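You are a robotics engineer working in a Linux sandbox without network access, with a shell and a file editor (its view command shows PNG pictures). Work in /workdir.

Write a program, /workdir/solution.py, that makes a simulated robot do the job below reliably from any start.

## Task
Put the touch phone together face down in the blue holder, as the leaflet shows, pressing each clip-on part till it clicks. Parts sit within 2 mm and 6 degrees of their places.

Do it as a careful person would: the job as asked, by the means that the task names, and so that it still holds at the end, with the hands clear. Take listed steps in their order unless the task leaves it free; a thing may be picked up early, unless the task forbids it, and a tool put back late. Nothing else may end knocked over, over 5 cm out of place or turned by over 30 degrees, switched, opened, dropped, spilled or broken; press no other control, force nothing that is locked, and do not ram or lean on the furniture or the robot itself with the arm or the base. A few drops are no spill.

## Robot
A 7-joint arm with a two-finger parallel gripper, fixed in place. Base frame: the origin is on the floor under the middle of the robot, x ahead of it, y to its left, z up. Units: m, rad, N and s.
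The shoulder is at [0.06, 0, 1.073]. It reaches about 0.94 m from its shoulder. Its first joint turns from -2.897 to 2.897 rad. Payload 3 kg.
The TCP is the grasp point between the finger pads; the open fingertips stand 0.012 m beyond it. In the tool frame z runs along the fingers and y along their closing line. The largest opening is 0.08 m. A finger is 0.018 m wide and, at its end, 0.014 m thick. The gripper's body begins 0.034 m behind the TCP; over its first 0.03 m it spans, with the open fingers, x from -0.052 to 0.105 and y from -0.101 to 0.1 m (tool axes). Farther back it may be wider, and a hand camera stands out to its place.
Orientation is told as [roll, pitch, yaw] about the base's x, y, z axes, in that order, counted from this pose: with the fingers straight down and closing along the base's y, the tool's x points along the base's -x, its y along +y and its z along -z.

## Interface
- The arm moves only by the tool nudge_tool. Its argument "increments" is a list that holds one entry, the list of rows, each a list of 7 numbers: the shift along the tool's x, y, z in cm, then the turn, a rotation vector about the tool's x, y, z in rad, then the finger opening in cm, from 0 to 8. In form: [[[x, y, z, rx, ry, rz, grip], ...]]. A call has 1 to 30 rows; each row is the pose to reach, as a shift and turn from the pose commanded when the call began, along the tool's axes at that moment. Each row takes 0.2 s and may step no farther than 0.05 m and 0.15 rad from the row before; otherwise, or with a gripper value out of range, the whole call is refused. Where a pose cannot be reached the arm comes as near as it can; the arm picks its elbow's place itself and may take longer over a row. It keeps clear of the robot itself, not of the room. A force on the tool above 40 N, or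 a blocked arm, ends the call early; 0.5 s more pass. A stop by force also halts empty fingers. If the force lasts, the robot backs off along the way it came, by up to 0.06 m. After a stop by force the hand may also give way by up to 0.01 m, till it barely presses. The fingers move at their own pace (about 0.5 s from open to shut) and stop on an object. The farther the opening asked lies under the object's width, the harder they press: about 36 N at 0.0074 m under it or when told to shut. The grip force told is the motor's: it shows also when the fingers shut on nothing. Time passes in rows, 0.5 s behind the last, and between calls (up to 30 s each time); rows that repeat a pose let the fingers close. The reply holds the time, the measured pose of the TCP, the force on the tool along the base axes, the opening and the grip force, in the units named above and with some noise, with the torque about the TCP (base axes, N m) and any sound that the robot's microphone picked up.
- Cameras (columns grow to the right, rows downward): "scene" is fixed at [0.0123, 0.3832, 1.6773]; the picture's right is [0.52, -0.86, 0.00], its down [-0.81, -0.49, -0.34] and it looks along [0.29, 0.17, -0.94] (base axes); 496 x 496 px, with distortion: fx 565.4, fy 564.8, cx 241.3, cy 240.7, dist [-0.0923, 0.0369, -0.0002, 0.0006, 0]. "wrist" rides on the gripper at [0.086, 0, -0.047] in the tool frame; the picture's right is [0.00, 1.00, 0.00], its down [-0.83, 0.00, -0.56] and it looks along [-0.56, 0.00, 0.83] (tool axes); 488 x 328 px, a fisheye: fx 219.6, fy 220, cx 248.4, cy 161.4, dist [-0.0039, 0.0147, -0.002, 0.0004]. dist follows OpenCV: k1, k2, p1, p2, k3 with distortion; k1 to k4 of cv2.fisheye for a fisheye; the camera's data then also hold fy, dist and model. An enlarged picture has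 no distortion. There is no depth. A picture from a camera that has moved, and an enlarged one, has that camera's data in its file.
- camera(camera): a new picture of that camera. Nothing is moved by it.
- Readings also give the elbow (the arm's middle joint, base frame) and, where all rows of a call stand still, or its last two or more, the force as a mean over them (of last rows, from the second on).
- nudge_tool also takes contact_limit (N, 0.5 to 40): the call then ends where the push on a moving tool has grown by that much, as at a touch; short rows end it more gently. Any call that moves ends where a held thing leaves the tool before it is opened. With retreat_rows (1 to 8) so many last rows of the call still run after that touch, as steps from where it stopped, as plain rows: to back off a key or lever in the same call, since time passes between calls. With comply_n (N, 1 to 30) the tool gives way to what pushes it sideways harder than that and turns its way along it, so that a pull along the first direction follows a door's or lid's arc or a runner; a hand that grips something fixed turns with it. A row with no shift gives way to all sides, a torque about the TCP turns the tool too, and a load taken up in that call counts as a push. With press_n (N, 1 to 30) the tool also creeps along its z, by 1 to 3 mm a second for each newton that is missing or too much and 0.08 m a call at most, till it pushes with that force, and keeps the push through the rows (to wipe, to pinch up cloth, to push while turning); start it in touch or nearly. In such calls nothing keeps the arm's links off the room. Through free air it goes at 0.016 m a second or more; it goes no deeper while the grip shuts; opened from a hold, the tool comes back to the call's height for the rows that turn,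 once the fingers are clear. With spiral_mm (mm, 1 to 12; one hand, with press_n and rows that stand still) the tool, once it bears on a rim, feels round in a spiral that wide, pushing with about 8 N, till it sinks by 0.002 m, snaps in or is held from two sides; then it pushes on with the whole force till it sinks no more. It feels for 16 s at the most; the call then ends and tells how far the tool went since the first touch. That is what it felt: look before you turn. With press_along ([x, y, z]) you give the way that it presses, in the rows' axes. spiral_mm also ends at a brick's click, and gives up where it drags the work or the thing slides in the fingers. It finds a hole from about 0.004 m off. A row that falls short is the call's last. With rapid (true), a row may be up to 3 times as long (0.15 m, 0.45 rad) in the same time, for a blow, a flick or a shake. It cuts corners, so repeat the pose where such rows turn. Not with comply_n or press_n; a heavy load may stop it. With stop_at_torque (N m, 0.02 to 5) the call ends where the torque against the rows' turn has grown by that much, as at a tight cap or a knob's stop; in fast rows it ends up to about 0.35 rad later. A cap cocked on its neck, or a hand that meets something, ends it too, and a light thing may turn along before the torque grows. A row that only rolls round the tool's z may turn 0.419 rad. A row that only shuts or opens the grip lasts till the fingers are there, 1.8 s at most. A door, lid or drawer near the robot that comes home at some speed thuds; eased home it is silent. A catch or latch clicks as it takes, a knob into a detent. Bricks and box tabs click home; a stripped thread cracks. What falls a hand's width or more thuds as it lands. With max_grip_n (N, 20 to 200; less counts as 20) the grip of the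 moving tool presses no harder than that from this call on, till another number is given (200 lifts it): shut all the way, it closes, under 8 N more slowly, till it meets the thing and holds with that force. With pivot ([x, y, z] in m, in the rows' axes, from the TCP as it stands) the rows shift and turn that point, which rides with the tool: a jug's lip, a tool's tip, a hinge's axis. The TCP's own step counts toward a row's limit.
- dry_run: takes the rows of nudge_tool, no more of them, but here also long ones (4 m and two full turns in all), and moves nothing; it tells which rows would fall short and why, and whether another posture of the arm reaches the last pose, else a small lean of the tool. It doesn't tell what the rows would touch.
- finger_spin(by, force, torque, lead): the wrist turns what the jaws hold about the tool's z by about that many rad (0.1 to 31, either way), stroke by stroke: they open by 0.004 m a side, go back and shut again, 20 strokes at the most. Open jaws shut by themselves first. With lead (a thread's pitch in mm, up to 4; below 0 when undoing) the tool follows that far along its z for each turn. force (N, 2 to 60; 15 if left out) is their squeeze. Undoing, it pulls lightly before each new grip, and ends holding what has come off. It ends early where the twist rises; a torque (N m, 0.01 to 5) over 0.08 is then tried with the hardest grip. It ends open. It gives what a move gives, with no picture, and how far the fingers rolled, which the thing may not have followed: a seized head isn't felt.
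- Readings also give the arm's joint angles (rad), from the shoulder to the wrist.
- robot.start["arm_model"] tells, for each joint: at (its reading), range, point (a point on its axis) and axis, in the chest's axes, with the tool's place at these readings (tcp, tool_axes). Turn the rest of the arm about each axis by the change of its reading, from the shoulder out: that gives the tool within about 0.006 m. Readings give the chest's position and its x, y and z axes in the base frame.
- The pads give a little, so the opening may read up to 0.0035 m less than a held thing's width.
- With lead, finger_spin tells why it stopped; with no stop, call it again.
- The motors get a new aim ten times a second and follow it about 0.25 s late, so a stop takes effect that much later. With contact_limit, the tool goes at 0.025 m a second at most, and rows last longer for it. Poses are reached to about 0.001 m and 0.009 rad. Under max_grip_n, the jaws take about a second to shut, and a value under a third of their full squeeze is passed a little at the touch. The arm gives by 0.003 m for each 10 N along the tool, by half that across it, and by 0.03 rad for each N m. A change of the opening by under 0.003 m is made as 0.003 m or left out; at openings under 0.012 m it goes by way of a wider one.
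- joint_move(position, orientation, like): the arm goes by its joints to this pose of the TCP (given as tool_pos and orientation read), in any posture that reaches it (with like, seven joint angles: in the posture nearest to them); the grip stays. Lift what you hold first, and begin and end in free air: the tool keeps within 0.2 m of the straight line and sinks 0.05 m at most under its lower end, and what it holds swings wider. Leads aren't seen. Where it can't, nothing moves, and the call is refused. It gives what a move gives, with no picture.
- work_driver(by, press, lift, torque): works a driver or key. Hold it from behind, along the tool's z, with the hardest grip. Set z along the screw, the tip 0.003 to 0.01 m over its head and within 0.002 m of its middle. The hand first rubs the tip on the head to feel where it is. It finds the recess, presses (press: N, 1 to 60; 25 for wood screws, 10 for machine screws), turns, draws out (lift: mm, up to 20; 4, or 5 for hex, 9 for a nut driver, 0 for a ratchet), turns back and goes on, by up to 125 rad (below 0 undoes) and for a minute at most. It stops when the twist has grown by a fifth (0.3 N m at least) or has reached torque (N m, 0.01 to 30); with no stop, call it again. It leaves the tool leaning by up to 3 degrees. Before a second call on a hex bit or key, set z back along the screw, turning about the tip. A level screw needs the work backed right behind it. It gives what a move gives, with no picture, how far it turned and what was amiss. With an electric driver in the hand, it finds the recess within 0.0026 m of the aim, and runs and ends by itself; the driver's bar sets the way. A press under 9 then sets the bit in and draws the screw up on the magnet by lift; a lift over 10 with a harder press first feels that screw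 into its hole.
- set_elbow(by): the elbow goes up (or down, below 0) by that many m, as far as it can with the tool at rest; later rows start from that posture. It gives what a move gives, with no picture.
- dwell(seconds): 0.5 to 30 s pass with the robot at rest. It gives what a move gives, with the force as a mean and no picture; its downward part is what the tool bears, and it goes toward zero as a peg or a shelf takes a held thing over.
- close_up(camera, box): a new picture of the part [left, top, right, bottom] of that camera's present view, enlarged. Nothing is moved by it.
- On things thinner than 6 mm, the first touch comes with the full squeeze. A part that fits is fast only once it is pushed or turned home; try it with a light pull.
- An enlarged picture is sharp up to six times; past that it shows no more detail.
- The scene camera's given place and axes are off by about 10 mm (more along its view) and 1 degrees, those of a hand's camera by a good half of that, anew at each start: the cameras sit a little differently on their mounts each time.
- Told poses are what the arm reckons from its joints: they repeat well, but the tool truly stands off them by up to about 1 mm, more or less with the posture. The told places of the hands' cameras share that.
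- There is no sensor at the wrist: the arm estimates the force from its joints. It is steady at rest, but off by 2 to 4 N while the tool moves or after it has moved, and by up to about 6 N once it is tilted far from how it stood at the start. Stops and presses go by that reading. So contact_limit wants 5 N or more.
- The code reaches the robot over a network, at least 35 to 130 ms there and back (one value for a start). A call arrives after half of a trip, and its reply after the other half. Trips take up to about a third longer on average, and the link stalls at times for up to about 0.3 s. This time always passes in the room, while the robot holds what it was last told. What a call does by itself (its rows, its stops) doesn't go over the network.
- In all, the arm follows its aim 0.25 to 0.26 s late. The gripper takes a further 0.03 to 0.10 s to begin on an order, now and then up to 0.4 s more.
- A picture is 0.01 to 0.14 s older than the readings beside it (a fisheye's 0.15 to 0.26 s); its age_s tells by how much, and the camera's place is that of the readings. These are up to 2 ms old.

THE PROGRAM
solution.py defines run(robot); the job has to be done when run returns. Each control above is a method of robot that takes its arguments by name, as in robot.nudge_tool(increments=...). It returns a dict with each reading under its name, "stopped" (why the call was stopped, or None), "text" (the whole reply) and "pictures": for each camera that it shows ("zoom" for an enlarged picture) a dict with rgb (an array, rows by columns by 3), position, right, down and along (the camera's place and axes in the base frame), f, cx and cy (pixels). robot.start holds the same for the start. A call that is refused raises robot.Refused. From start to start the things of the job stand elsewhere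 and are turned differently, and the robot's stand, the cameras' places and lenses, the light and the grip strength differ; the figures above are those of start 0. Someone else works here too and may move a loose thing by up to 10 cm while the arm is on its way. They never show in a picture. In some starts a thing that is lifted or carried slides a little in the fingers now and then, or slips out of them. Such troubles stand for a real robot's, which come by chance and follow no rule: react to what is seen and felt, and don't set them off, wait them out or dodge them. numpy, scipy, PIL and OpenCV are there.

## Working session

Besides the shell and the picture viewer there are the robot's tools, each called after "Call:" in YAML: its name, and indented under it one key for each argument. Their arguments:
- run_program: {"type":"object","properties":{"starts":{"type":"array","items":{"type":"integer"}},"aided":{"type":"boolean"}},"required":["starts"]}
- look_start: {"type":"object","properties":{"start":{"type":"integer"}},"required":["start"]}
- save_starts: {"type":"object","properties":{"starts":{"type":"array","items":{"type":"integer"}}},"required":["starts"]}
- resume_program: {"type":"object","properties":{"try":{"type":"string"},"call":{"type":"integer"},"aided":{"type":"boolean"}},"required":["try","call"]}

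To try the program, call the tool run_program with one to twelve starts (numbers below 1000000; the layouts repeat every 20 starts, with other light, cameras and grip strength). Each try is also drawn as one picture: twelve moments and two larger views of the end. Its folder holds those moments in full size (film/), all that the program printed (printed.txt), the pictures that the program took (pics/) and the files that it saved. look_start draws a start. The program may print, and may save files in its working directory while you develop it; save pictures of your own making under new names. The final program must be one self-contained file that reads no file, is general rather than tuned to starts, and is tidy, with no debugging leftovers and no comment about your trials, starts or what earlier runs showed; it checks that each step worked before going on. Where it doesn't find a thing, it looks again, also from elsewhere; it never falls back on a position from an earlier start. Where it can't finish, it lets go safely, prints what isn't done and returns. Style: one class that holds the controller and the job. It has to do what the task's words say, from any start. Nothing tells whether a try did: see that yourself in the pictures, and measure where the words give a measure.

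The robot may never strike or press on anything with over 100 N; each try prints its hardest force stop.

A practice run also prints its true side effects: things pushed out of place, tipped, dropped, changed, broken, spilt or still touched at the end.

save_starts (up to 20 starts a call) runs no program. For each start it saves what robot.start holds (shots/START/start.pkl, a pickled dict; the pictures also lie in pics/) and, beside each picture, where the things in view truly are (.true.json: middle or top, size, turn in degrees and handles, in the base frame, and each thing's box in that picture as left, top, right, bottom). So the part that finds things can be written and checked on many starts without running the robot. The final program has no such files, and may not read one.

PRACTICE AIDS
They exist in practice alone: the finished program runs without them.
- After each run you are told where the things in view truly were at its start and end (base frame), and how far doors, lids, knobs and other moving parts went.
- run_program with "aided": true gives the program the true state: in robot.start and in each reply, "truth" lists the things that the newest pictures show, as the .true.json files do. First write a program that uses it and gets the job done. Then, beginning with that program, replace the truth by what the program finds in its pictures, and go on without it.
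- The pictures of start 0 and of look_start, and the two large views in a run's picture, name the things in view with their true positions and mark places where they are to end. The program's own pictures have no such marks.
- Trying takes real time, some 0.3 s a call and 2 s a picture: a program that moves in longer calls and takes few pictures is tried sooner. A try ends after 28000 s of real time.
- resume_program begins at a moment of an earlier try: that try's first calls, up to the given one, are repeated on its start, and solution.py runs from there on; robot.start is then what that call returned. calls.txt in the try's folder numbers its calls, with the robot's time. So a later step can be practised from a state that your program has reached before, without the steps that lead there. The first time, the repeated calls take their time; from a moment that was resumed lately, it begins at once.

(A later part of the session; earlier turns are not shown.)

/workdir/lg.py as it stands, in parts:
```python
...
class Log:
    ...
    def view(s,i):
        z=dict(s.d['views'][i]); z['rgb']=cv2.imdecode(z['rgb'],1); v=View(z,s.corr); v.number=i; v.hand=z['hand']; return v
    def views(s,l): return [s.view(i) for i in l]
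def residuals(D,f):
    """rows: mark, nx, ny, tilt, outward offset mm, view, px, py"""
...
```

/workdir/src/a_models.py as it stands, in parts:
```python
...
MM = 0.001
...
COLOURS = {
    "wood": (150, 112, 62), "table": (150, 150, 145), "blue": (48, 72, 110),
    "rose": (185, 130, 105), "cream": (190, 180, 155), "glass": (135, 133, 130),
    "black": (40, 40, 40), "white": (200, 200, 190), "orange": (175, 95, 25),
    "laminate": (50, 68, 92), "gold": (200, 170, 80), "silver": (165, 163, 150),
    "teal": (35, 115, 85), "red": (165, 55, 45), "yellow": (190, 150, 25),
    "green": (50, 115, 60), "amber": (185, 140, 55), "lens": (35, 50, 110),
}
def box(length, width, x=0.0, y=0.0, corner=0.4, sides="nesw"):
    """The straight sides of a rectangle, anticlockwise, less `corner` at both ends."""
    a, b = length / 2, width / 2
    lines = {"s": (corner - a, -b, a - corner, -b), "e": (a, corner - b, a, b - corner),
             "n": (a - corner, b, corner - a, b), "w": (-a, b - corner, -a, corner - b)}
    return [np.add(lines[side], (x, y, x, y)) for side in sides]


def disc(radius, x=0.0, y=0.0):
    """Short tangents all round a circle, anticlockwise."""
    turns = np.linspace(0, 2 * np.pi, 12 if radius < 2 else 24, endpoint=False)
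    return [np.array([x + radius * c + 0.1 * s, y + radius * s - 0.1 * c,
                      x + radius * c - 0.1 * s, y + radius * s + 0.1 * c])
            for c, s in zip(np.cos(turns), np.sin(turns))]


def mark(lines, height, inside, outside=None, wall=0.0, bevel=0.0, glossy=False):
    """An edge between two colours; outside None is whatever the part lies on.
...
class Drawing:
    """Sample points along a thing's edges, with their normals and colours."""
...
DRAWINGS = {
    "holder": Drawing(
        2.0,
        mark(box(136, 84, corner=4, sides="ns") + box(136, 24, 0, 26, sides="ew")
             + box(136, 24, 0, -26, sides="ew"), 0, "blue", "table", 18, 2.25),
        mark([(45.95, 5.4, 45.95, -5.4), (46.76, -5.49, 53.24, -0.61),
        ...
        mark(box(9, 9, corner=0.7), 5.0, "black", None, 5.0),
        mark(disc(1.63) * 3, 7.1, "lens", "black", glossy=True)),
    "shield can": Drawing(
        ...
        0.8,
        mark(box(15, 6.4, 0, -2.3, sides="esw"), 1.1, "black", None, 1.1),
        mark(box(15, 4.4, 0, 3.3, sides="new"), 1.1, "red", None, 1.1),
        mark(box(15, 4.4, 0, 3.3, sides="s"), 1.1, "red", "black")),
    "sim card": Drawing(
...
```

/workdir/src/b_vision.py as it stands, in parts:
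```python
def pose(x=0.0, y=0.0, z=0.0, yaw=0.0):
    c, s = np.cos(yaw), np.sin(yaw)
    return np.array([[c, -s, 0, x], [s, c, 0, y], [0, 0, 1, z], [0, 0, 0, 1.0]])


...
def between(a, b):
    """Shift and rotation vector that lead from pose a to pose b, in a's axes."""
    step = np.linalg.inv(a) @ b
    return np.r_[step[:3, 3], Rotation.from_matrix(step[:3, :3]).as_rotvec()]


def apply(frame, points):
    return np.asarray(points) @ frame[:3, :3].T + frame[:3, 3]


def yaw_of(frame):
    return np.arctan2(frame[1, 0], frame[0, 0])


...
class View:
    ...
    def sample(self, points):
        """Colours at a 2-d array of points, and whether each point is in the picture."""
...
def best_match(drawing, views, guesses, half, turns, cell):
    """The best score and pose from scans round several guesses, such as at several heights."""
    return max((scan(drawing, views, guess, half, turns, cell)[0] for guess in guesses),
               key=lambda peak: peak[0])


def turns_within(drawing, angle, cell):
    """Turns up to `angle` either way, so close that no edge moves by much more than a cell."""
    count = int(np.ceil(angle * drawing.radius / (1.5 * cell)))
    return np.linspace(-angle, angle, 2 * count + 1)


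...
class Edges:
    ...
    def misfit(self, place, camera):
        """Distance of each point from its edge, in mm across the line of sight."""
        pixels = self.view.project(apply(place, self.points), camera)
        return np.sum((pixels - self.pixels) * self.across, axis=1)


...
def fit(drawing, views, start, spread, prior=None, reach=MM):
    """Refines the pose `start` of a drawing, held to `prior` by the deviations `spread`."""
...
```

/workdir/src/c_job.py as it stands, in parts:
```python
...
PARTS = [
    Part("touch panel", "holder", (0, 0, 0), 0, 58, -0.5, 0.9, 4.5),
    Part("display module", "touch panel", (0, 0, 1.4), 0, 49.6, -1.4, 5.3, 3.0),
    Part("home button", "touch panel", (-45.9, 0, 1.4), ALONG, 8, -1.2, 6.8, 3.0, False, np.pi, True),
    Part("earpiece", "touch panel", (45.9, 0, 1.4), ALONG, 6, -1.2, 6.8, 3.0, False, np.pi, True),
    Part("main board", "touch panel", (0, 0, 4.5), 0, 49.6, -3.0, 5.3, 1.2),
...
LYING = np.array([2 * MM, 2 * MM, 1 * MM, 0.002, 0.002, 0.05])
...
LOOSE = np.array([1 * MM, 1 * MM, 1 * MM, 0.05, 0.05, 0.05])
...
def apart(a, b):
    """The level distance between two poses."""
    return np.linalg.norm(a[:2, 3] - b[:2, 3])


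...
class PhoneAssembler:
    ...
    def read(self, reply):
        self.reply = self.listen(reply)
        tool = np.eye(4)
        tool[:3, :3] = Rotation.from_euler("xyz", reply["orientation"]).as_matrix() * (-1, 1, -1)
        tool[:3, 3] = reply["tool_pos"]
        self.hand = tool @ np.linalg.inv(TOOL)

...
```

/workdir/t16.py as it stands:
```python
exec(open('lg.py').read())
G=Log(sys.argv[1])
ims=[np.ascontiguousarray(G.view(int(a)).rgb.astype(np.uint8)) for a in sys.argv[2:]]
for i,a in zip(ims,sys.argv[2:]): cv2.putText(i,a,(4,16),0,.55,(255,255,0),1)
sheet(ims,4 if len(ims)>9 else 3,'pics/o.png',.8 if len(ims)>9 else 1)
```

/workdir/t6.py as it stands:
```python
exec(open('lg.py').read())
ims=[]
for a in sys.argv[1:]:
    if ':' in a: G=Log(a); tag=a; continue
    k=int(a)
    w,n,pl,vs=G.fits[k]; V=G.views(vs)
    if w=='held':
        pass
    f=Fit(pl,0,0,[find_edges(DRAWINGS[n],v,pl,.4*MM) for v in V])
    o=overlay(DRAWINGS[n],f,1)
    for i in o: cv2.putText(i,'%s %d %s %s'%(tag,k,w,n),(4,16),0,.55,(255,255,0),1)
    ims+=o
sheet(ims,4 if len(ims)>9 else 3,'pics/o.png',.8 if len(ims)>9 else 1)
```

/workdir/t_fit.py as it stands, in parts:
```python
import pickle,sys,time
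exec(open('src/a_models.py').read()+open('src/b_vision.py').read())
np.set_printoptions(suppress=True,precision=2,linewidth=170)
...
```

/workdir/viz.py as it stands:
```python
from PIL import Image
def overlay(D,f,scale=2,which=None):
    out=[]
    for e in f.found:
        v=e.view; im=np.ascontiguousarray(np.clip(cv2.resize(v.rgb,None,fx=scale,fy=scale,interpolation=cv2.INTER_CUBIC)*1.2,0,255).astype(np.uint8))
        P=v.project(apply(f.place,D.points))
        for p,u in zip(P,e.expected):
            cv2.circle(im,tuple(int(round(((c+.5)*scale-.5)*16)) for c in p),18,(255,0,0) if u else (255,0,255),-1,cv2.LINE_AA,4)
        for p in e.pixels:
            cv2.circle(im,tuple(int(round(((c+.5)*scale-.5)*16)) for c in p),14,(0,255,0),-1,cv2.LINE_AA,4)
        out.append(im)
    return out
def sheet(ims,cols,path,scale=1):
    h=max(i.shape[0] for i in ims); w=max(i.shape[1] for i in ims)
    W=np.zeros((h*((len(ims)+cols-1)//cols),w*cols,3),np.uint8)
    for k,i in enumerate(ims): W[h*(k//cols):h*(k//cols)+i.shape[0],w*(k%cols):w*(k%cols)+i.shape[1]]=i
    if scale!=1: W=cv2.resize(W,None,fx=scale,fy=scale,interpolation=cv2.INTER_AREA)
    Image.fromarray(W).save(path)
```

View /workdir/pics/o.png

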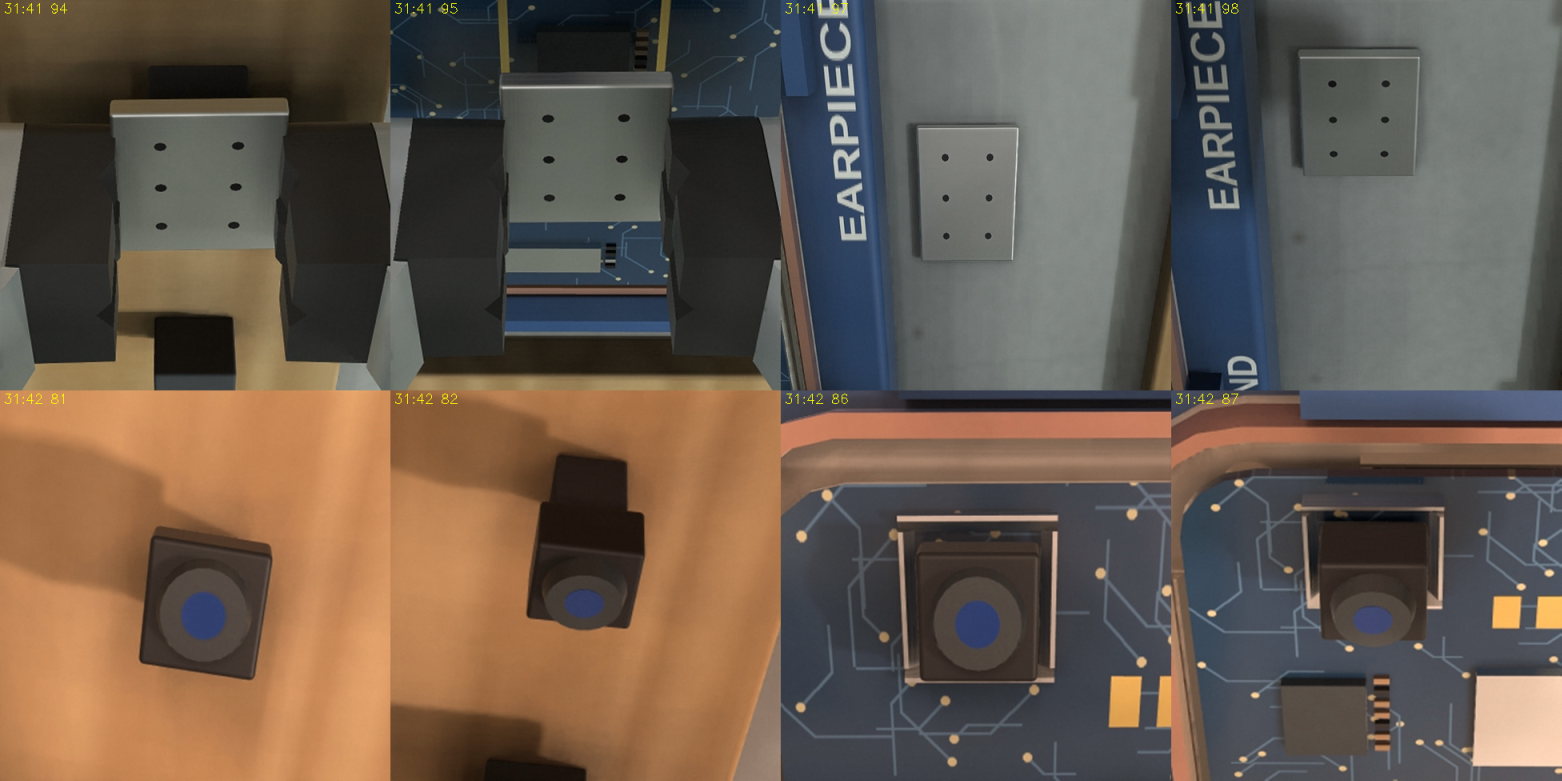

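```bash
cd /workdir
cat > t26.py <<'E'
# re-run the in-seat / on-stand match of a part on logged views: python3 t26.py "camera" 
exec(open('lg.py').read())
import os
def cases(name, runs=(24,25,31)):
    part=next(p for p in PARTS if p.name==name)
    for d in sorted(sum((glob.glob('runs/%03d_start*'%r) for r in runs),[])):
        G=Log(d[5:8]+':'+d.split('start')[1])
        if part.base not in G.placed: continue
        seat=G.placed[part.base]@pose(*np.multiply(part.seat,MM)); done=set()
        for kind,n,place,vs in G.fits:
            if kind=='match' and n==name and vs[0] not in done:
                done.add(vs[0]); yield d[5:],G,seat,place,vs
def trial(D,views,guess,heights,spread,half=4*MM):
    cell=(0.6 if D.large else 0.3)*MM
    score,near=best_match(D,views,[guess@pose(z=z*MM) for z in heights],(half,half),turns_within(D,0.15,cell),cell)
    r=fit(D,views,near,spread,reach=0.8*MM)
    return np.r_[score,r.quality,r.weakest,between(guess,r.place)*1000]
def table(name,variants,show=False):
    out={k:([],[]) for k in variants}
    for d,G,seat,place,vs in cases(name):
        inseat=apart(seat,place)<3*MM; views=G.views(vs)
        if not inseat and (abs(place[2,3]-G.placed['holder'][2,3]+2*MM)>1.5*MM or between(G.placed['holder'],place)[1]>-0.05): continue
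        for k,D in variants.items():
            r=trial(D,views,seat,np.arange(0,4.1,.7),LOOSE) if inseat else trial(D,views,pose(*place[:2,3],G.placed['holder'][2,3]-2*MM,yaw_of(place)),np.arange(-1.6,1.7,.8),LYING)
            out[k][inseat].append(r)
            if show and inseat: print(d,vs,k,r)
    for k,(a,b) in out.items():
        for w,x in (('stand',a),('seat',b)):
            x=np.array(x); print(k,w,len(x),'min',x.min(0)[:6],'mean',x.mean(0)[:6],'max',x.max(0)[3:6],'sd',x.std(0)[3:])
E
cat > t27.py <<'E'
exec(open('t26.py').read())
blk=lambda s:mark(box(15, 6.4, 0, -2.3, sides=s), 1.1, "black", None, 1.1)
table('memory card',{'old':DRAWINGS['memory card'],
 'A':Drawing(0.8,blk('esw'),mark(box(15,4.4,0,3.3,sides='new'),1.1,'red',None),mark(box(15,4.4,0,3.3,sides='s'),1.1,'red','black')),
 'B':Drawing(0.8,blk('s'),mark(box(15,4.4,0,3.3,sides='new'),1.1,'red',None),mark(box(15,4.4,0,3.3,sides='s'),1.1,'red','black')),
 'C':Drawing(0.8,blk('s'),mark(box(15,4.4,0,3.3,sides='nw'),1.1,'red',None),mark(box(15,4.4,0,3.3,sides='e')*2,1.1,'red','black'),mark(box(15,4.4,0,3.3,sides='s'),1.1,'red','black')),
 })
E
time python3 t27.py; python3 t16.py 24:13 127 128 130 >/dev/null
```

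```text
Traceback (most recent call last):
  File "/workdir/t27.py", line 3, in <module>
    table('memory card',{'old':DRAWINGS['memory card'],
    ~~~~~^^^^^^^^^^^^^^^^^^^^^^^^^^^^^^^^^^^^^^^^^^^^^^
  File "<string>", line 25, in table
TypeError: tuple indices must be integers or slices, not numpy.bool

real	0m0.358s
user	0m0.526s
sys	0m0.036s
```

View /workdir/pics/o.png

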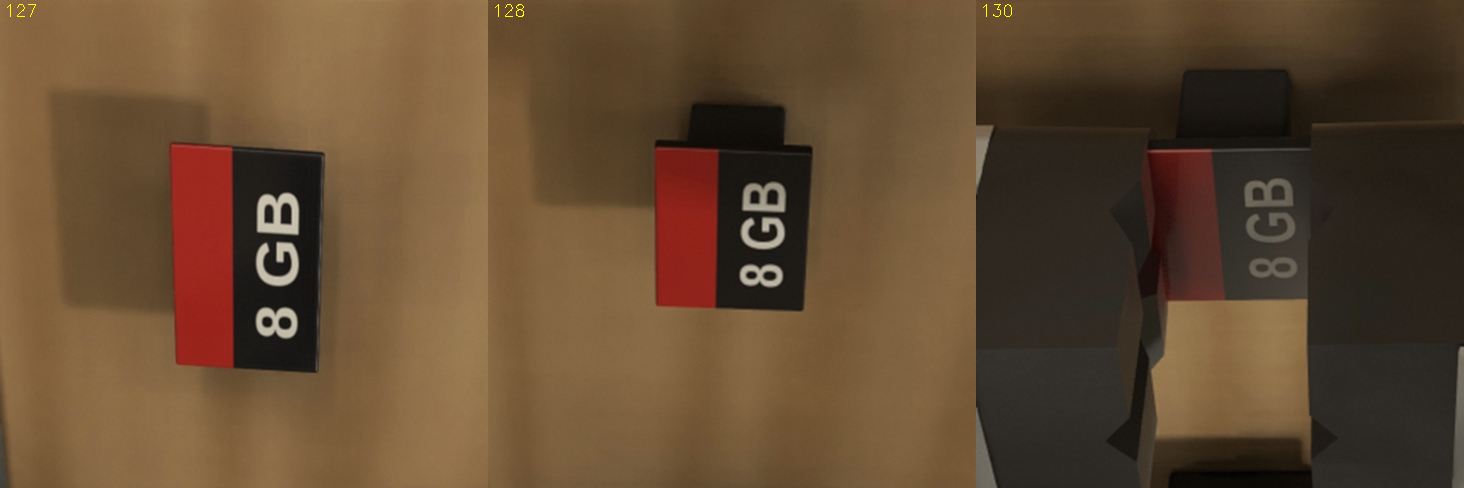

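```bash
cd /workdir && sed -i 's/out\[k\]\[inseat\]/out[k][int(inseat)]/' t26.py && time python3 t27.py
```

```text
old stand 28 min [ 0.77  0.87  0.69 -0.05 -0.   -0.52] mean [ 0.81  0.92  0.8  -0.    0.   -0.14] max [0.07 0.01 0.19] sd [0.02 0.   0.19 0.05 0.05 0.28]
old seat 33 min [ 0.69  0.61  0.03 -0.45 -1.14  0.72] mean [ 0.74  0.87  0.71  0.4  -0.21  1.41] max [1.52 0.71 2.96] sd [ 0.47  0.38  0.54  9.33 38.05  4.78]
A stand 28 min [ 0.77  0.88  0.69 -0.09 -0.01 -0.55] mean [ 0.81  0.92  0.81 -0.02  0.   -0.15] max [0.05 0.01 0.19] sd [0.03 0.   0.19 0.05 0.11 0.41]
A seat 33 min [ 0.69  0.59  0.03 -0.55 -1.14  0.51] mean [ 0.74  0.88  0.75  0.34 -0.22  1.3 ] max [1.56 0.71 2.48] sd [ 0.51  0.39  0.47  7.84 10.38  4.27]
B stand 28 min [ 0.79  0.86  0.57 -0.29 -0.02 -0.61] mean [ 0.84  0.93  0.76 -0.13  0.   -0.3 ] max [0.01 0.04 0.  ] sd [0.06 0.01 0.17 0.04 0.07 0.75]
B seat 33 min [ 0.71  0.7   0.35 -0.73 -1.17  0.58] mean [ 0.75  0.9   0.77  0.51 -0.23  1.35] max [1.54 0.72 2.01] sd [ 0.54  0.38  0.36 26.18 10.27  4.25]
C stand 28 min [ 0.76  0.88  0.57 -0.24 -0.03 -0.61] mean [ 0.82  0.93  0.77 -0.14  0.   -0.32] max [-0.02  0.02  0.  ] sd [0.05 0.01 0.18 0.04 0.09 0.77]
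C seat 33 min [ 0.72  0.73  0.51 -1.3  -1.13  0.28] mean [ 0.77  0.95  0.86 -0.02 -0.2   0.77] max [1.13 0.72 1.43] sd [ 0.51  0.38  0.27 14.88 11.03  4.1 ]
real	0m15.342s
user	0m14.859s
sys	0m0.385s
```

```bash
cd /workdir && cat > t27.py <<'E'
exec(open('t26.py').read())
def resid(name,D):
    R={0:[],1:[]}
    for d,G,seat,place,vs in cases(name):
        inseat=int(apart(seat,place)<3*MM); views=G.views(vs)
        g=seat@pose(z=1*MM) if inseat else place
        _,near=best_match(D,views,[g@pose(z=z*MM) for z in (-.7,0,.7)],(3*MM,3*MM),turns_within(D,.1,.3*MM),.3*MM)
        f=fit(D,views,near,LOOSE if inseat else LYING,reach=.8*MM); R[inseat].append(residuals(D,f))
    for k,r in R.items():
        r=np.vstack(r)
        for m in np.unique(r[:,0]):
            for v in (0,1):
                x=r[(r[:,0]==m)&(r[:,5]==v)][:,4]
                if len(x): print('seat' if k else 'stand','mark',int(m),'view',v,len(x),np.percentile(x,[10,50,90]))
S=lambda s,*a:box(15,4.4,0,3.3,sides=s)
resid('memory card',Drawing(0.8,mark(box(15,6.4,0,-2.3,sides='s'),1.1,'black',None,1.1),mark(box(15,6.4,0,-2.3,sides='w'),1.1,'black',None,1.1),mark(S('n'),1.1,'red',None),mark(S('w'),1.1,'red',None),mark(S('e'),1.1,'red','black'),mark(S('s'),1.1,'red','black')))
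E
python3 t27.py
```

```text
stand mark 0 view 0 504 [-0.27 -0.17 -0.05]
stand mark 0 view 1 504 [-0.14 -0.01  0.17]
stand mark 1 view 0 196 [-0.1  -0.07 -0.03]
stand mark 1 view 1 196 [0.04 0.11 0.18]
stand mark 2 view 0 504 [-0.12 -0.03  0.11]
stand mark 2 view 1 504 [-0.13  0.06  0.17]
stand mark 3 view 0 112 [-0.09 -0.05 -0.02]
stand mark 3 view 1 112 [0.05 0.12 0.18]
stand mark 4 view 0 112 [-0.02 -0.    0.05]
stand mark 4 view 1 112 [-0.15 -0.08 -0.02]
stand mark 5 view 0 504 [-0.09  0.03  0.13]
stand mark 5 view 1 504 [-0.1   0.03  0.22]
seat mark 0 view 0 594 [-0.22 -0.1   0.04]
seat mark 0 view 1 593 [-0.14 -0.01  0.15]
seat mark 1 view 0 231 [-0.08 -0.04 -0.01]
seat mark 1 view 1 231 [0.03 0.07 0.17]
seat mark 2 view 0 594 [-0.06  0.02  0.18]
seat mark 2 view 1 594 [-0.13  0.01  0.14]
seat mark 3 view 0 132 [-0.09 -0.05 -0.02]
seat mark 3 view 1 132 [0.   0.05 0.15]
seat mark 4 view 0 132 [-0.04  0.01  0.06]
seat mark 4 view 1 132 [-0.13 -0.04  0.01]
seat mark 5 view 0 594 [-0.05  0.04  0.13]
seat mark 5 view 1 594 [-0.06  0.06  0.19]
```

```bash
cd /workdir && cat > t27.py <<'E'
exec(open('t26.py').read())
S=lambda s,*a:box(15,4.4,0,3.3,sides=s)
B=lambda s:mark(box(15,6.3,0,-2.25,sides=s),1.1,'black',None,1.1)
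table('memory card',{
 'D':Drawing(0.8,B('sw'),mark(S('nw'),1.1,'red',None),mark(S('e')*2,1.1,'red','black'),mark(S('s'),1.1,'red','black')),
 'E':Drawing(0.8,B('s'),mark(S('nw'),1.1,'red',None),mark(S('e')*2,1.1,'red','black'),mark(S('s'),1.1,'red','black')),
 'F':Drawing(0.8,B('sw'),mark(S('nww'),1.1,'red',None),mark(S('ees'),1.1,'red','black')),
 'G':Drawing(0.8,B('sw'),mark(S('nww'),1.1,'red',None),mark(S('eees'),1.1,'red','black')),
 })
COLOURS['barrel']=(70,66,62)
O=lambda o=None:mark(box(9, 9, corner=0.7), 5.0, "black", o, 5.0)
L=lambda n=3:mark(disc(1.63) * n, 7.1, "lens", "black", glossy=True)
table('camera',{'old':DRAWINGS['camera'],'two discs':Drawing(.6,O(),L(2),L(2)),
  'barrel':Drawing(.6,O(),mark(disc(1.63)*3,7.1,'lens','barrel',glossy=True)),})
COLOURS['lens']=(40,58,130)
table('camera',{'lens':Drawing(.6,O(),mark(disc(1.63)*3,7.1,'lens','barrel',glossy=True)),})
c=[]
for d,G,seat,place,vs in cases('camera'):
    v=G.view(vs[0]); P=apply(place,np.array([[[0,0,7.1],[0,2.6,7.1],[-3.9,3.9,5]]])*MM); c.append(v.sample(P)[0][0].ravel())
print(np.percentile(c,[10,50,90],axis=0).round())
E
python3 t27.py
```

```text
D stand 28 min [ 0.76  1.    1.   -0.21 -0.04 -0.54] mean [ 0.82  1.    1.   -0.09 -0.01 -0.26] max [0.04 0.02 0.09] sd [0.06 0.01 0.18 0.06 0.15 1.06]
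D seat 33 min [ 0.72  0.91  0.76 -1.26 -1.15  0.5 ] mean [ 0.78  0.98  0.95 -0.01 -0.24  0.86] max [1.14 0.69 1.36] sd [ 0.51  0.37  0.22  4.71 11.86  3.9 ]
E stand 28 min [ 0.76  1.    1.   -0.21 -0.03 -0.52] mean [ 0.82  1.    1.   -0.09 -0.01 -0.23] max [0.04 0.02 0.13] sd [0.06 0.01 0.19 0.04 0.1  1.17]
E seat 33 min [ 0.72  0.88  0.64 -1.26 -1.14  0.48] mean [ 0.77  0.98  0.93 -0.   -0.23  0.83] max [1.13 0.69 1.37] sd [ 0.51  0.37  0.24 10.87 11.38  4.03]
F stand 28 min [ 0.79  1.    1.   -0.17 -0.04 -0.55] mean [ 0.84  1.    1.   -0.08 -0.01 -0.25] max [0.07 0.02 0.06] sd [0.05 0.01 0.17 0.05 0.16 1.05]
F seat 33 min [ 0.73  0.94  0.84 -1.24 -1.15  0.5 ] mean [ 0.77  0.98  0.95  0.   -0.24  0.88] max [1.15 0.69 1.35] sd [0.51 0.37 0.22 4.46 9.16 3.89]
G stand 28 min [ 0.78  1.    1.   -0.18 -0.04 -0.56] mean [ 0.83  1.    1.   -0.1  -0.01 -0.27] max [ 0.04  0.02 -0.01] sd [0.05 0.01 0.16 0.06 0.2  1.02]
G seat 33 min [ 0.73  0.94  0.84 -1.23 -1.14  0.5 ] mean [ 0.77  0.98  0.95 -0.   -0.24  0.87] max [1.13 0.69 1.32] sd [0.5  0.37 0.22 4.45 9.25 3.92]
old stand 30 min [ 0.67  0.95  0.89 -0.02 -0.   -0.19] mean [0.76 0.97 0.94 0.   0.   0.34] max [0.03 0.01 0.85] sd [0.01 0.   0.28 0.03 0.08 1.43]
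old seat 34 min [ 0.47  0.75  0.67 -2.78 -1.05 -0.45] mean [ 0.61  0.93  0.88 -0.22  0.16  1.15] max [1.   0.78 2.02] sd [ 0.64  0.36  0.38 10.56 17.98 10.04]
two discs stand 30 min [ 0.67  0.96  0.89 -0.02 -0.   -0.19] mean [ 0.76  0.97  0.94 -0.    0.    0.33] max [0.02 0.01 0.84] sd [0.01 0.   0.28 0.03 0.09 1.55]
two discs seat 34 min [ 0.51  0.83  0.62 -1.17 -1.04  0.74] mean [ 0.65  0.94  0.87 -0.14  0.16  1.2 ] max [1.01 0.76 2.  ] sd [ 0.46  0.36  0.26  9.36  9.76 12.33]
barrel stand 30 min [ 0.69  0.95  0.89 -0.03 -0.   -0.19] mean [ 0.77  0.97  0.94  0.   -0.    0.35] max [0.03 0.   0.85] sd [0.01 0.   0.28 0.03 0.08 1.7 ]
barrel seat 34 min [ 0.47  0.84  0.7  -1.17 -1.05  0.71] mean [ 0.61  0.94  0.88 -0.15  0.15  1.2 ] max [1.   0.77 2.02] sd [ 0.46  0.36  0.27 10.21 14.34  8.93]
lens stand 30 min [ 0.69  0.95  0.89 -0.03 -0.   -0.19] mean [0.77 0.97 0.94 0.   0.   0.34] max [0.03 0.01 0.85] sd [0.01 0.   0.28 0.03 0.08 1.46]
lens seat 34 min [ 0.48  0.84  0.7  -1.17 -1.05  0.71] mean [ 0.62  0.94  0.88 -0.15  0.15  1.2 ] max [1.   0.77 2.02] sd [ 0.46  0.36  0.27 10.24 14.32  9.05]
[[ 31.  48.  86.  43.  48.  48.  35.  35.  33.]
 [ 39.  57. 102.  57.  60.  59.  44.  42.  40.]
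 [ 50.  70. 121.  73.  73.  71.  55.  52.  51.]]
```

```bash
cd /workdir && python3 - <<'E'
s=open('src/a_models.py').read()
def rep(a,b):
    global s
    assert s.count(a)==1,(s.count(a),a)
    s=s.replace(a,b)
rep('''        mark(box(15, 6.4, 0, -2.3, sides="esw"), 1.1, "black", None, 1.1),
        mark(box(15, 4.4, 0, 3.3, sides="new"), 1.1, "red", None, 1.1),
        mark(box(15, 4.4, 0, 3.3, sides="s"), 1.1, "red", "black")),''','''        mark(box(15, 6.3, 0, -2.25, sides="sw"), 1.1, "black", None, 1.1),
        mark(box(15, 4.4, 0, 3.3, sides="nww"), 1.1, "red"),
        mark(box(15, 4.4, 0, 3.3, sides="ees"), 1.1, "red", "black")),''')
rep('''        mark(disc(1.63) * 3, 7.1, "lens", "black", glossy=True)),''','''        *[mark(disc(1.63) * 2, 7.1, "lens", "grey", glossy=True)] * 2),''')
rep('"lens": (35, 50, 110),','"lens": (39, 57, 102),\n    "grey": (57, 60, 59),')
open('src/a_models.py','w').write(s)
E
cat > t27.py <<'E'
exec(open('t26.py').read())
for p in PARTS: table(p.name,{p.name[:10]:p.drawing})
E
time python3 t27.py | cut -c1-200
```

```text
touch pane stand 32 min [ 0.72  0.87  0.79 -0.01 -0.   -0.21] mean [ 0.79  0.93  0.89 -0.   -0.   -0.04] max [0.   0.   0.17] sd [0.   0.   0.1  0.55 1.32 0.05]
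touch pane seat 32 min [ 0.61  0.92  0.83 -0.4  -0.37 -0.25] mean [0.74 0.97 0.93 0.   0.06 0.02] max [0.54 0.56 0.31] sd [0.26 0.23 0.11 1.95 1.69 1.44]
display mo stand 13 min [ 0.79  0.88  0.86 -0.01 -0.   -0.09] mean [ 0.85  0.95  0.93  0.   -0.    0.25] max [0.03 0.   0.5 ] sd [0.01 0.   0.15 1.05 1.3  0.08]
display mo seat 32 min [ 0.78  0.83  0.75 -1.17 -0.8  -0.52] mean [ 0.83  0.94  0.89 -0.13  0.08 -0.21] max [0.64 0.87 0.12] sd [0.4  0.41 0.17 5.25 4.81 3.27]
home butto stand 34 min [ 0.7   0.78  0.62 -0.02 -0.08 -0.83] mean [ 0.76  0.9   0.83 -0.   -0.   -0.18] max [0.   0.04 0.44] sd [0.   0.02 0.29 0.05 0.06 1.62]
home butto seat 38 min [ 0.64  0.82  0.68 -2.72 -2.72 -0.86] mean [ 0.75  0.97  0.94 -0.34 -0.01  0.07] max [0.7  2.39 1.49] sd [ 0.69  0.91  0.49 24.99 34.04 86.27]
earpiece stand 32 min [ 0.79  1.    1.   -0.01 -0.04 -0.46] mean [ 0.89  1.    1.   -0.   -0.    0.02] max [0.   0.   0.45] sd [0.   0.01 0.27 0.07 0.01 0.16]
earpiece seat 34 min [ 0.43  0.38  0.29 -1.34 -1.08 -0.52] mean [ 0.84  0.93  0.9  -0.05  0.03  0.13] max [2.14 0.98 3.24] sd [ 0.66  0.54  0.83 18.37 30.03 17.64]
main board stand 11 min [ 0.8   0.94  0.91 -0.03 -0.   -0.12] mean [ 0.82  0.97  0.94 -0.01 -0.    0.07] max [0.02 0.01 0.22] sd [0.01 0.   0.12 0.94 0.74 0.04]
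main board seat 31 min [ 0.76  0.88  0.7  -0.61 -1.04 -0.35] mean [ 0.8   0.94  0.89  0.03  0.04 -0.04] max [0.84 0.87 0.65] sd [0.33 0.45 0.18 3.01 3.1  3.78]
camera stand 30 min [ 0.78  0.96  0.89 -0.03 -0.   -0.21] mean [ 0.83  0.97  0.94 -0.    0.    0.32] max [0.02 0.01 0.84] sd [0.01 0.   0.28 0.04 0.09 1.45]
camera seat 34 min [ 0.61  0.83  0.62 -1.16 -1.04  0.74] mean [ 0.72  0.94  0.87 -0.14  0.15  1.19] max [1.01 0.76 1.92] sd [0.46 0.36 0.24 8.73 8.89 9.42]
shield can stand 29 min [ 0.82  0.89  0.87 -0.   -0.   -0.72] mean [ 0.87  0.98  0.97  0.   -0.   -0.39] max [ 0.01  0.   -0.04] sd [0.   0.   0.15 0.12 0.23 0.09]
shield can seat 29 min [ 0.8   0.85  0.69 -0.7  -0.75  0.16] mean [ 0.86  0.97  0.93 -0.06  0.01  0.59] max [0.41 0.82 1.11] sd [ 0.31  0.3   0.2   2.53  2.59 31.07]
inner fram stand 28 min [ 0.78  0.92  0.61 -0.01 -0.   -0.27] mean [ 0.82  0.97  0.88  0.    0.   -0.08] max [0.01 0.   0.23] sd [0.   0.   0.13 0.71 0.71 0.03]
inner fram seat 29 min [ 0.79  0.91  0.47 -0.34 -0.31  0.96] mean [ 0.82  0.97  0.79 -0.01 -0.03  1.18] max [0.49 0.47 1.41] sd [0.2  0.19 0.14 1.62 1.25 2.44]
coin motor stand 28 min [ 0.83  1.    1.   -0.   -0.04 -0.58] mean [0.87 1.   1.   0.   0.   0.08] max [0.01 0.06 0.64] sd [ 0.    0.03  0.25  0.05  0.01 83.82]
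coin motor seat 32 min [ 0.61  0.94  0.84 -1.25 -0.94 -0.44] mean [ 0.79  0.98  0.94  0.03 -0.01  0.14] max [1.06 2.39 1.22] sd [ 0.54  0.79  0.36 36.38  4.31 91.73]
ringer stand 28 min [ 0.77  1.    1.   -0.   -0.02 -0.35] mean [ 0.83  1.    1.    0.   -0.    0.14] max [0.01 0.03 0.41] sd [0.   0.01 0.19 0.12 0.03 0.1 ]
ringer seat 28 min [ 0.69  0.86  0.74 -0.95 -1.52 -0.68] mean [ 0.8   0.98  0.96 -0.07 -0.4   0.12] max [1.14 0.68 0.57] sd [ 0.51  0.5   0.26  3.1   8.1  10.04]
memory car stand 28 min [ 0.79  1.    1.   -0.17 -0.04 -0.55] mean [ 0.84  1.    1.   -0.08 -0.01 -0.25] max [0.07 0.02 0.06] sd [0.05 0.01 0.17 0.05 0.16 1.05]
memory car seat 33 min [ 0.73  0.94  0.84 -1.24 -1.15  0.5 ] mean [ 0.77  0.98  0.95  0.   -0.24  0.88] max [1.15 0.69 1.35] sd [0.51 0.37 0.22 4.46 9.16 3.89]
sim card stand 28 min [ 0.79  0.97  0.97 -0.03 -0.03 -0.51] mean [ 0.86  1.    0.99  0.   -0.   -0.12] max [0.07 0.02 0.14] sd [0.02 0.01 0.19 0.17 0.17 0.29]
sim card seat 28 min [ 0.81  0.98  0.97 -0.7  -0.87  0.87] mean [ 0.85  1.    1.    0.04 -0.11  1.28] max [1.14 0.52 1.51] sd [0.48 0.37 0.15 6.76 7.44 6.46]
battery stand 20 min [ 0.77  0.91  0.83 -0.01 -0.   -0.22] mean [ 0.8   0.99  0.97 -0.   -0.   -0.02] max [0.01 0.   0.73] sd [0.   0.   0.21 0.38 0.77 0.06]
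battery seat 28 min [ 0.76  0.8   0.61 -0.58 -0.67  1.1 ] mean [0.79 0.95 0.89 0.06 0.02 1.41] max [0.56 1.02 2.06] sd [0.33 0.39 0.18 8.47 1.61 4.11]Traceback (most recent call last):
  File "/workdir/t27.py", line 2, in <module>
    for p in PARTS: table(p.name,{p.name[:10]:p.drawing})
                    ~~~~~^^^^^^^^^^^^^^^^^^^^^^^^^^^^^^^^
  File "<string>", line 29, in table
    return umr_minimum(a, axis, None, out, keepdims, initial, where)
ValueError: zero-size array to reduction operation minimum which has no identity

real	1m43.573s
user	1m42.352s
sys	0m1.295s
```

```bash
cd /workdir && cat > t28.py <<'E'
exec(open('t26.py').read())
def permark(name,D=None,runs=(24,25,31)):
    D=D or DRAWINGS[name]; out={0:[],1:[]}; R={0:[],1:[]}
    for d,G,seat,place,vs in cases(name,runs):
        k=int(apart(seat,place)<3*MM); views=G.views(vs)
        f=fit(D,views,place,LOOSE if k else LYING,reach=.8*MM)
        ag=np.zeros(len(D.inside)); ex=ag.copy()
        for e in f.found:
            m=e.misfit(f.place,e.view.frame); ag+=np.bincount(D.mark[e.index][np.abs(m)<.22],minlength=len(ag)); ex+=np.bincount(D.mark[e.expected],minlength=len(ag))
        out[k].append(((ag+1)/(ex+1),d,vs)); R[k].append(residuals(D,f))
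    for k,o in out.items():
        a=np.array([x[0] for x in o]); print(name,'seat' if k else 'stand','min',a.min(0),'mean',a.mean(0),'worst',o[a.min(1).argmin()][1:])
    return R
def sides(R,m):
    r=np.vstack(R[0]+R[1]); r=r[r[:,0]==m]
    for nm,n in dict(e=(1,0),n=(0,1),w=(-1,0),s=(0,-1)).items():
        for v in np.unique(r[:,5]):
            x=r[(r[:,1:3]@n>.9)&(r[:,5]==v)][:,4]
            if len(x): print(' mark',m,nm,'view',int(v),len(x),np.percentile(x,[10,50,90]),end=';')
        print()
if __name__=='__main__' and len(sys.argv)>1:
    for n in sys.argv[1:]: permark(n)
E
python3 t28.py "inner frame" battery "home button" "back cover" "main board" "display module" "shield can" camera
```

```text
inner frame stand min [0.62 0.03 0.67 0.66 0.57] mean [0.92 0.88 0.9  0.93 0.86] worst ('025_start21', [98, 99, 100])
inner frame seat min [0.75 0.16 0.63 0.67 0.39] mean [0.94 0.86 0.9  0.94 0.71] worst ('024_start14', [114, 115, 116])
battery stand min [0.65 0.73 0.31 0.4 ] mean [0.95 0.94 0.95 0.97] worst ('031_start39', [164, 165])
battery seat min [0.58 0.63 0.06 0.36] mean [0.86 0.95 0.79 0.87] worst ('024_start12', [164, 165])
home button stand min [0.63 0.67] mean [0.89 0.97] worst ('024_start4', [47, 48])
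home button seat min [0.71 0.59] mean [0.94 0.98] worst ('025_start25', [57, 58])
back cover stand min [0.3  0.53 0.53 0.51] mean [0.89 0.87 0.85 0.94] worst ('025_start25', [169, 170, 171])
back cover seat min [0.61 0.73 0.73 0.26] mean [0.9  0.9  0.9  0.94] worst ('024_start12', [179, 180, 181])
main board stand min [0.27 0.22 0.32 0.35 0.38 0.19] mean [0.88 0.85 0.84 0.84 0.86 0.88] worst ('025_start28', [68, 69, 70])
main board seat min [0.61 0.68 0.65 0.4  0.63 0.62] mean [0.86 0.87 0.86 0.83 0.88 0.89] worst ('031_start44', [69, 70, 71])
display module stand min [0.41 0.63] mean [0.87 0.91] worst ('025_start26', [31, 32])
display module seat min [0.66 0.63] mean [0.9  0.94] worst ('024_start17', [35, 37])
shield can stand min [0.72 0.48] mean [0.89 0.96] worst ('025_start31', [99, 100])
shield can seat min [0.77 0.72] mean [0.93 0.96] worst ('024_start4', [101, 102])
camera stand min [0.12 0.27 0.27] mean [0.85 0.91 0.91] worst ('031_start42', [109, 110])
camera seat min [0.41 0.47 0.47] mean [0.84 0.97 0.97] worst ('031_start42', [89, 90])
```

```bash
cd /workdir && cat > t29.py <<'E'
exec(open('t28.py').read().split("if __name__")[0])
R=permark('inner frame')
for m in (1,3,4): sides(R,m)
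E
python3 t29.py | cut -c1-220; grep -H "match inner" runs/0{24,25,31}_start*/out.txt | awk '{for(i=1;i<=NF;i++){if($i~/^w=/)w=substr($i,3); if($i~/^fit/)f=$i}; if(w<0.7) print $1,w,f,$NF}'
```

```text
inner frame stand min [0.62 0.03 0.67 0.66 0.57] mean [0.92 0.88 0.9  0.93 0.86] worst ('025_start21', [98, 99, 100])
inner frame seat min [0.75 0.16 0.63 0.67 0.39] mean [0.94 0.86 0.9  0.94 0.71] worst ('024_start14', [114, 115, 116])


 mark 1 w view 0 318 [0.06 0.23 0.36]; mark 1 w view 1 1083 [-0.14  0.01  0.17]; mark 1 w view 2 1072 [-0.24 -0.03  0.09];


 mark 3 n view 0 1241 [-0.14 -0.03  0.1 ]; mark 3 n view 1 1190 [-0.19 -0.01  0.11]; mark 3 n view 2 1311 [-0.11  0.02  0.13];
 mark 3 w view 0 969 [-0.1   0.05  0.19]; mark 3 w view 1 108 [-0.19  0.04  0.14]; mark 3 w view 2 950 [-0.36 -0.02  0.23];
 mark 3 s view 0 1284 [-0.11  0.02  0.12]; mark 3 s view 1 1189 [-0.14 -0.02  0.14]; mark 3 s view 2 1310 [-0.18 -0.02  0.08];
 mark 4 e view 1 338 [-0.3  -0.11  0.04]; mark 4 e view 2 342 [-0.14 -0.06  0.07];
 mark 4 n view 1 342 [-0.18  0.01  0.13]; mark 4 n view 2 342 [-0.11  0.01  0.16];
 mark 4 w view 1 342 [-0.12  0.04  0.2 ]; mark 4 w view 2 342 [-0.13 -0.01  0.09];
 mark 4 s view 1 342 [-0.31 -0.14  0.04]; mark 4 s view 2 337 [-0.29 -0.13  0.01];
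runs/024_start1/out.txt:c287 0.59 fit#33 v99
runs/024_start1/out.txt:c310 0.65 fit#35 v105
runs/024_start12/out.txt:c311 0.69 fit#35 v110
runs/024_start12/out.txt:c331 0.69 fit#37 v116
runs/024_start14/out.txt:c331 0.67 fit#37 v114
runs/024_start16/out.txt:c317 0.47 fit#35 v108
runs/024_start16/out.txt:c317 0.47 fit#36 v108
runs/024_start16/out.txt:c325 0.57 fit#37 v112
runs/024_start17/out.txt:c309 0.67 fit#34 v110
runs/025_start22/out.txt:c306 0.67 fit#35 v103
runs/025_start22/out.txt:c329 0.67 fit#37 v109
runs/025_start24/out.txt:c304 0.61 fit#35 v104
runs/025_start28/out.txt:c311 0.65 fit#35 v112
runs/031_start44/out.txt:c297 0.67 fit#35 v98
```

```bash
cd /workdir && grep -E "^c3(1[0-9]|2[0-9]) " runs/024_start16/out.txt | grep -v drift | cut -c1-140; python3 t6.py 24:16 35
```

```text
c317 match inner frame 0.82 [-0.27 -0.24  0.96 -2.87 -1.35 -0.96] q=0.95 w=0.47 fit#35 v108
c317 match inner frame 0.83 [-0.27 -0.24  0.96 -2.85 -1.36 -0.95] q=0.95 w=0.47 fit#36 v108
c319 candidates 0.72[-0.72  0.24 10.    0.  ]
c325 match inner frame 0.82 [ 0.07 -0.08  8.64 -3.65 -1.62 -1.5 ] q=0.92 w=0.57 fit#37 v112
c325 seated inner frame [-0.22 -0.21  1.14 -3.65 -1.62 -0.7 ] 1.32
c327 settle [ 0.17 -0.02 -0.47  1.    0.    1.78]
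c328 press inner frame 0.73 [-1.1 -2.2  5. ] False
c329 press inner frame 0.53 [-1.4 -3.5 10.2] False
```

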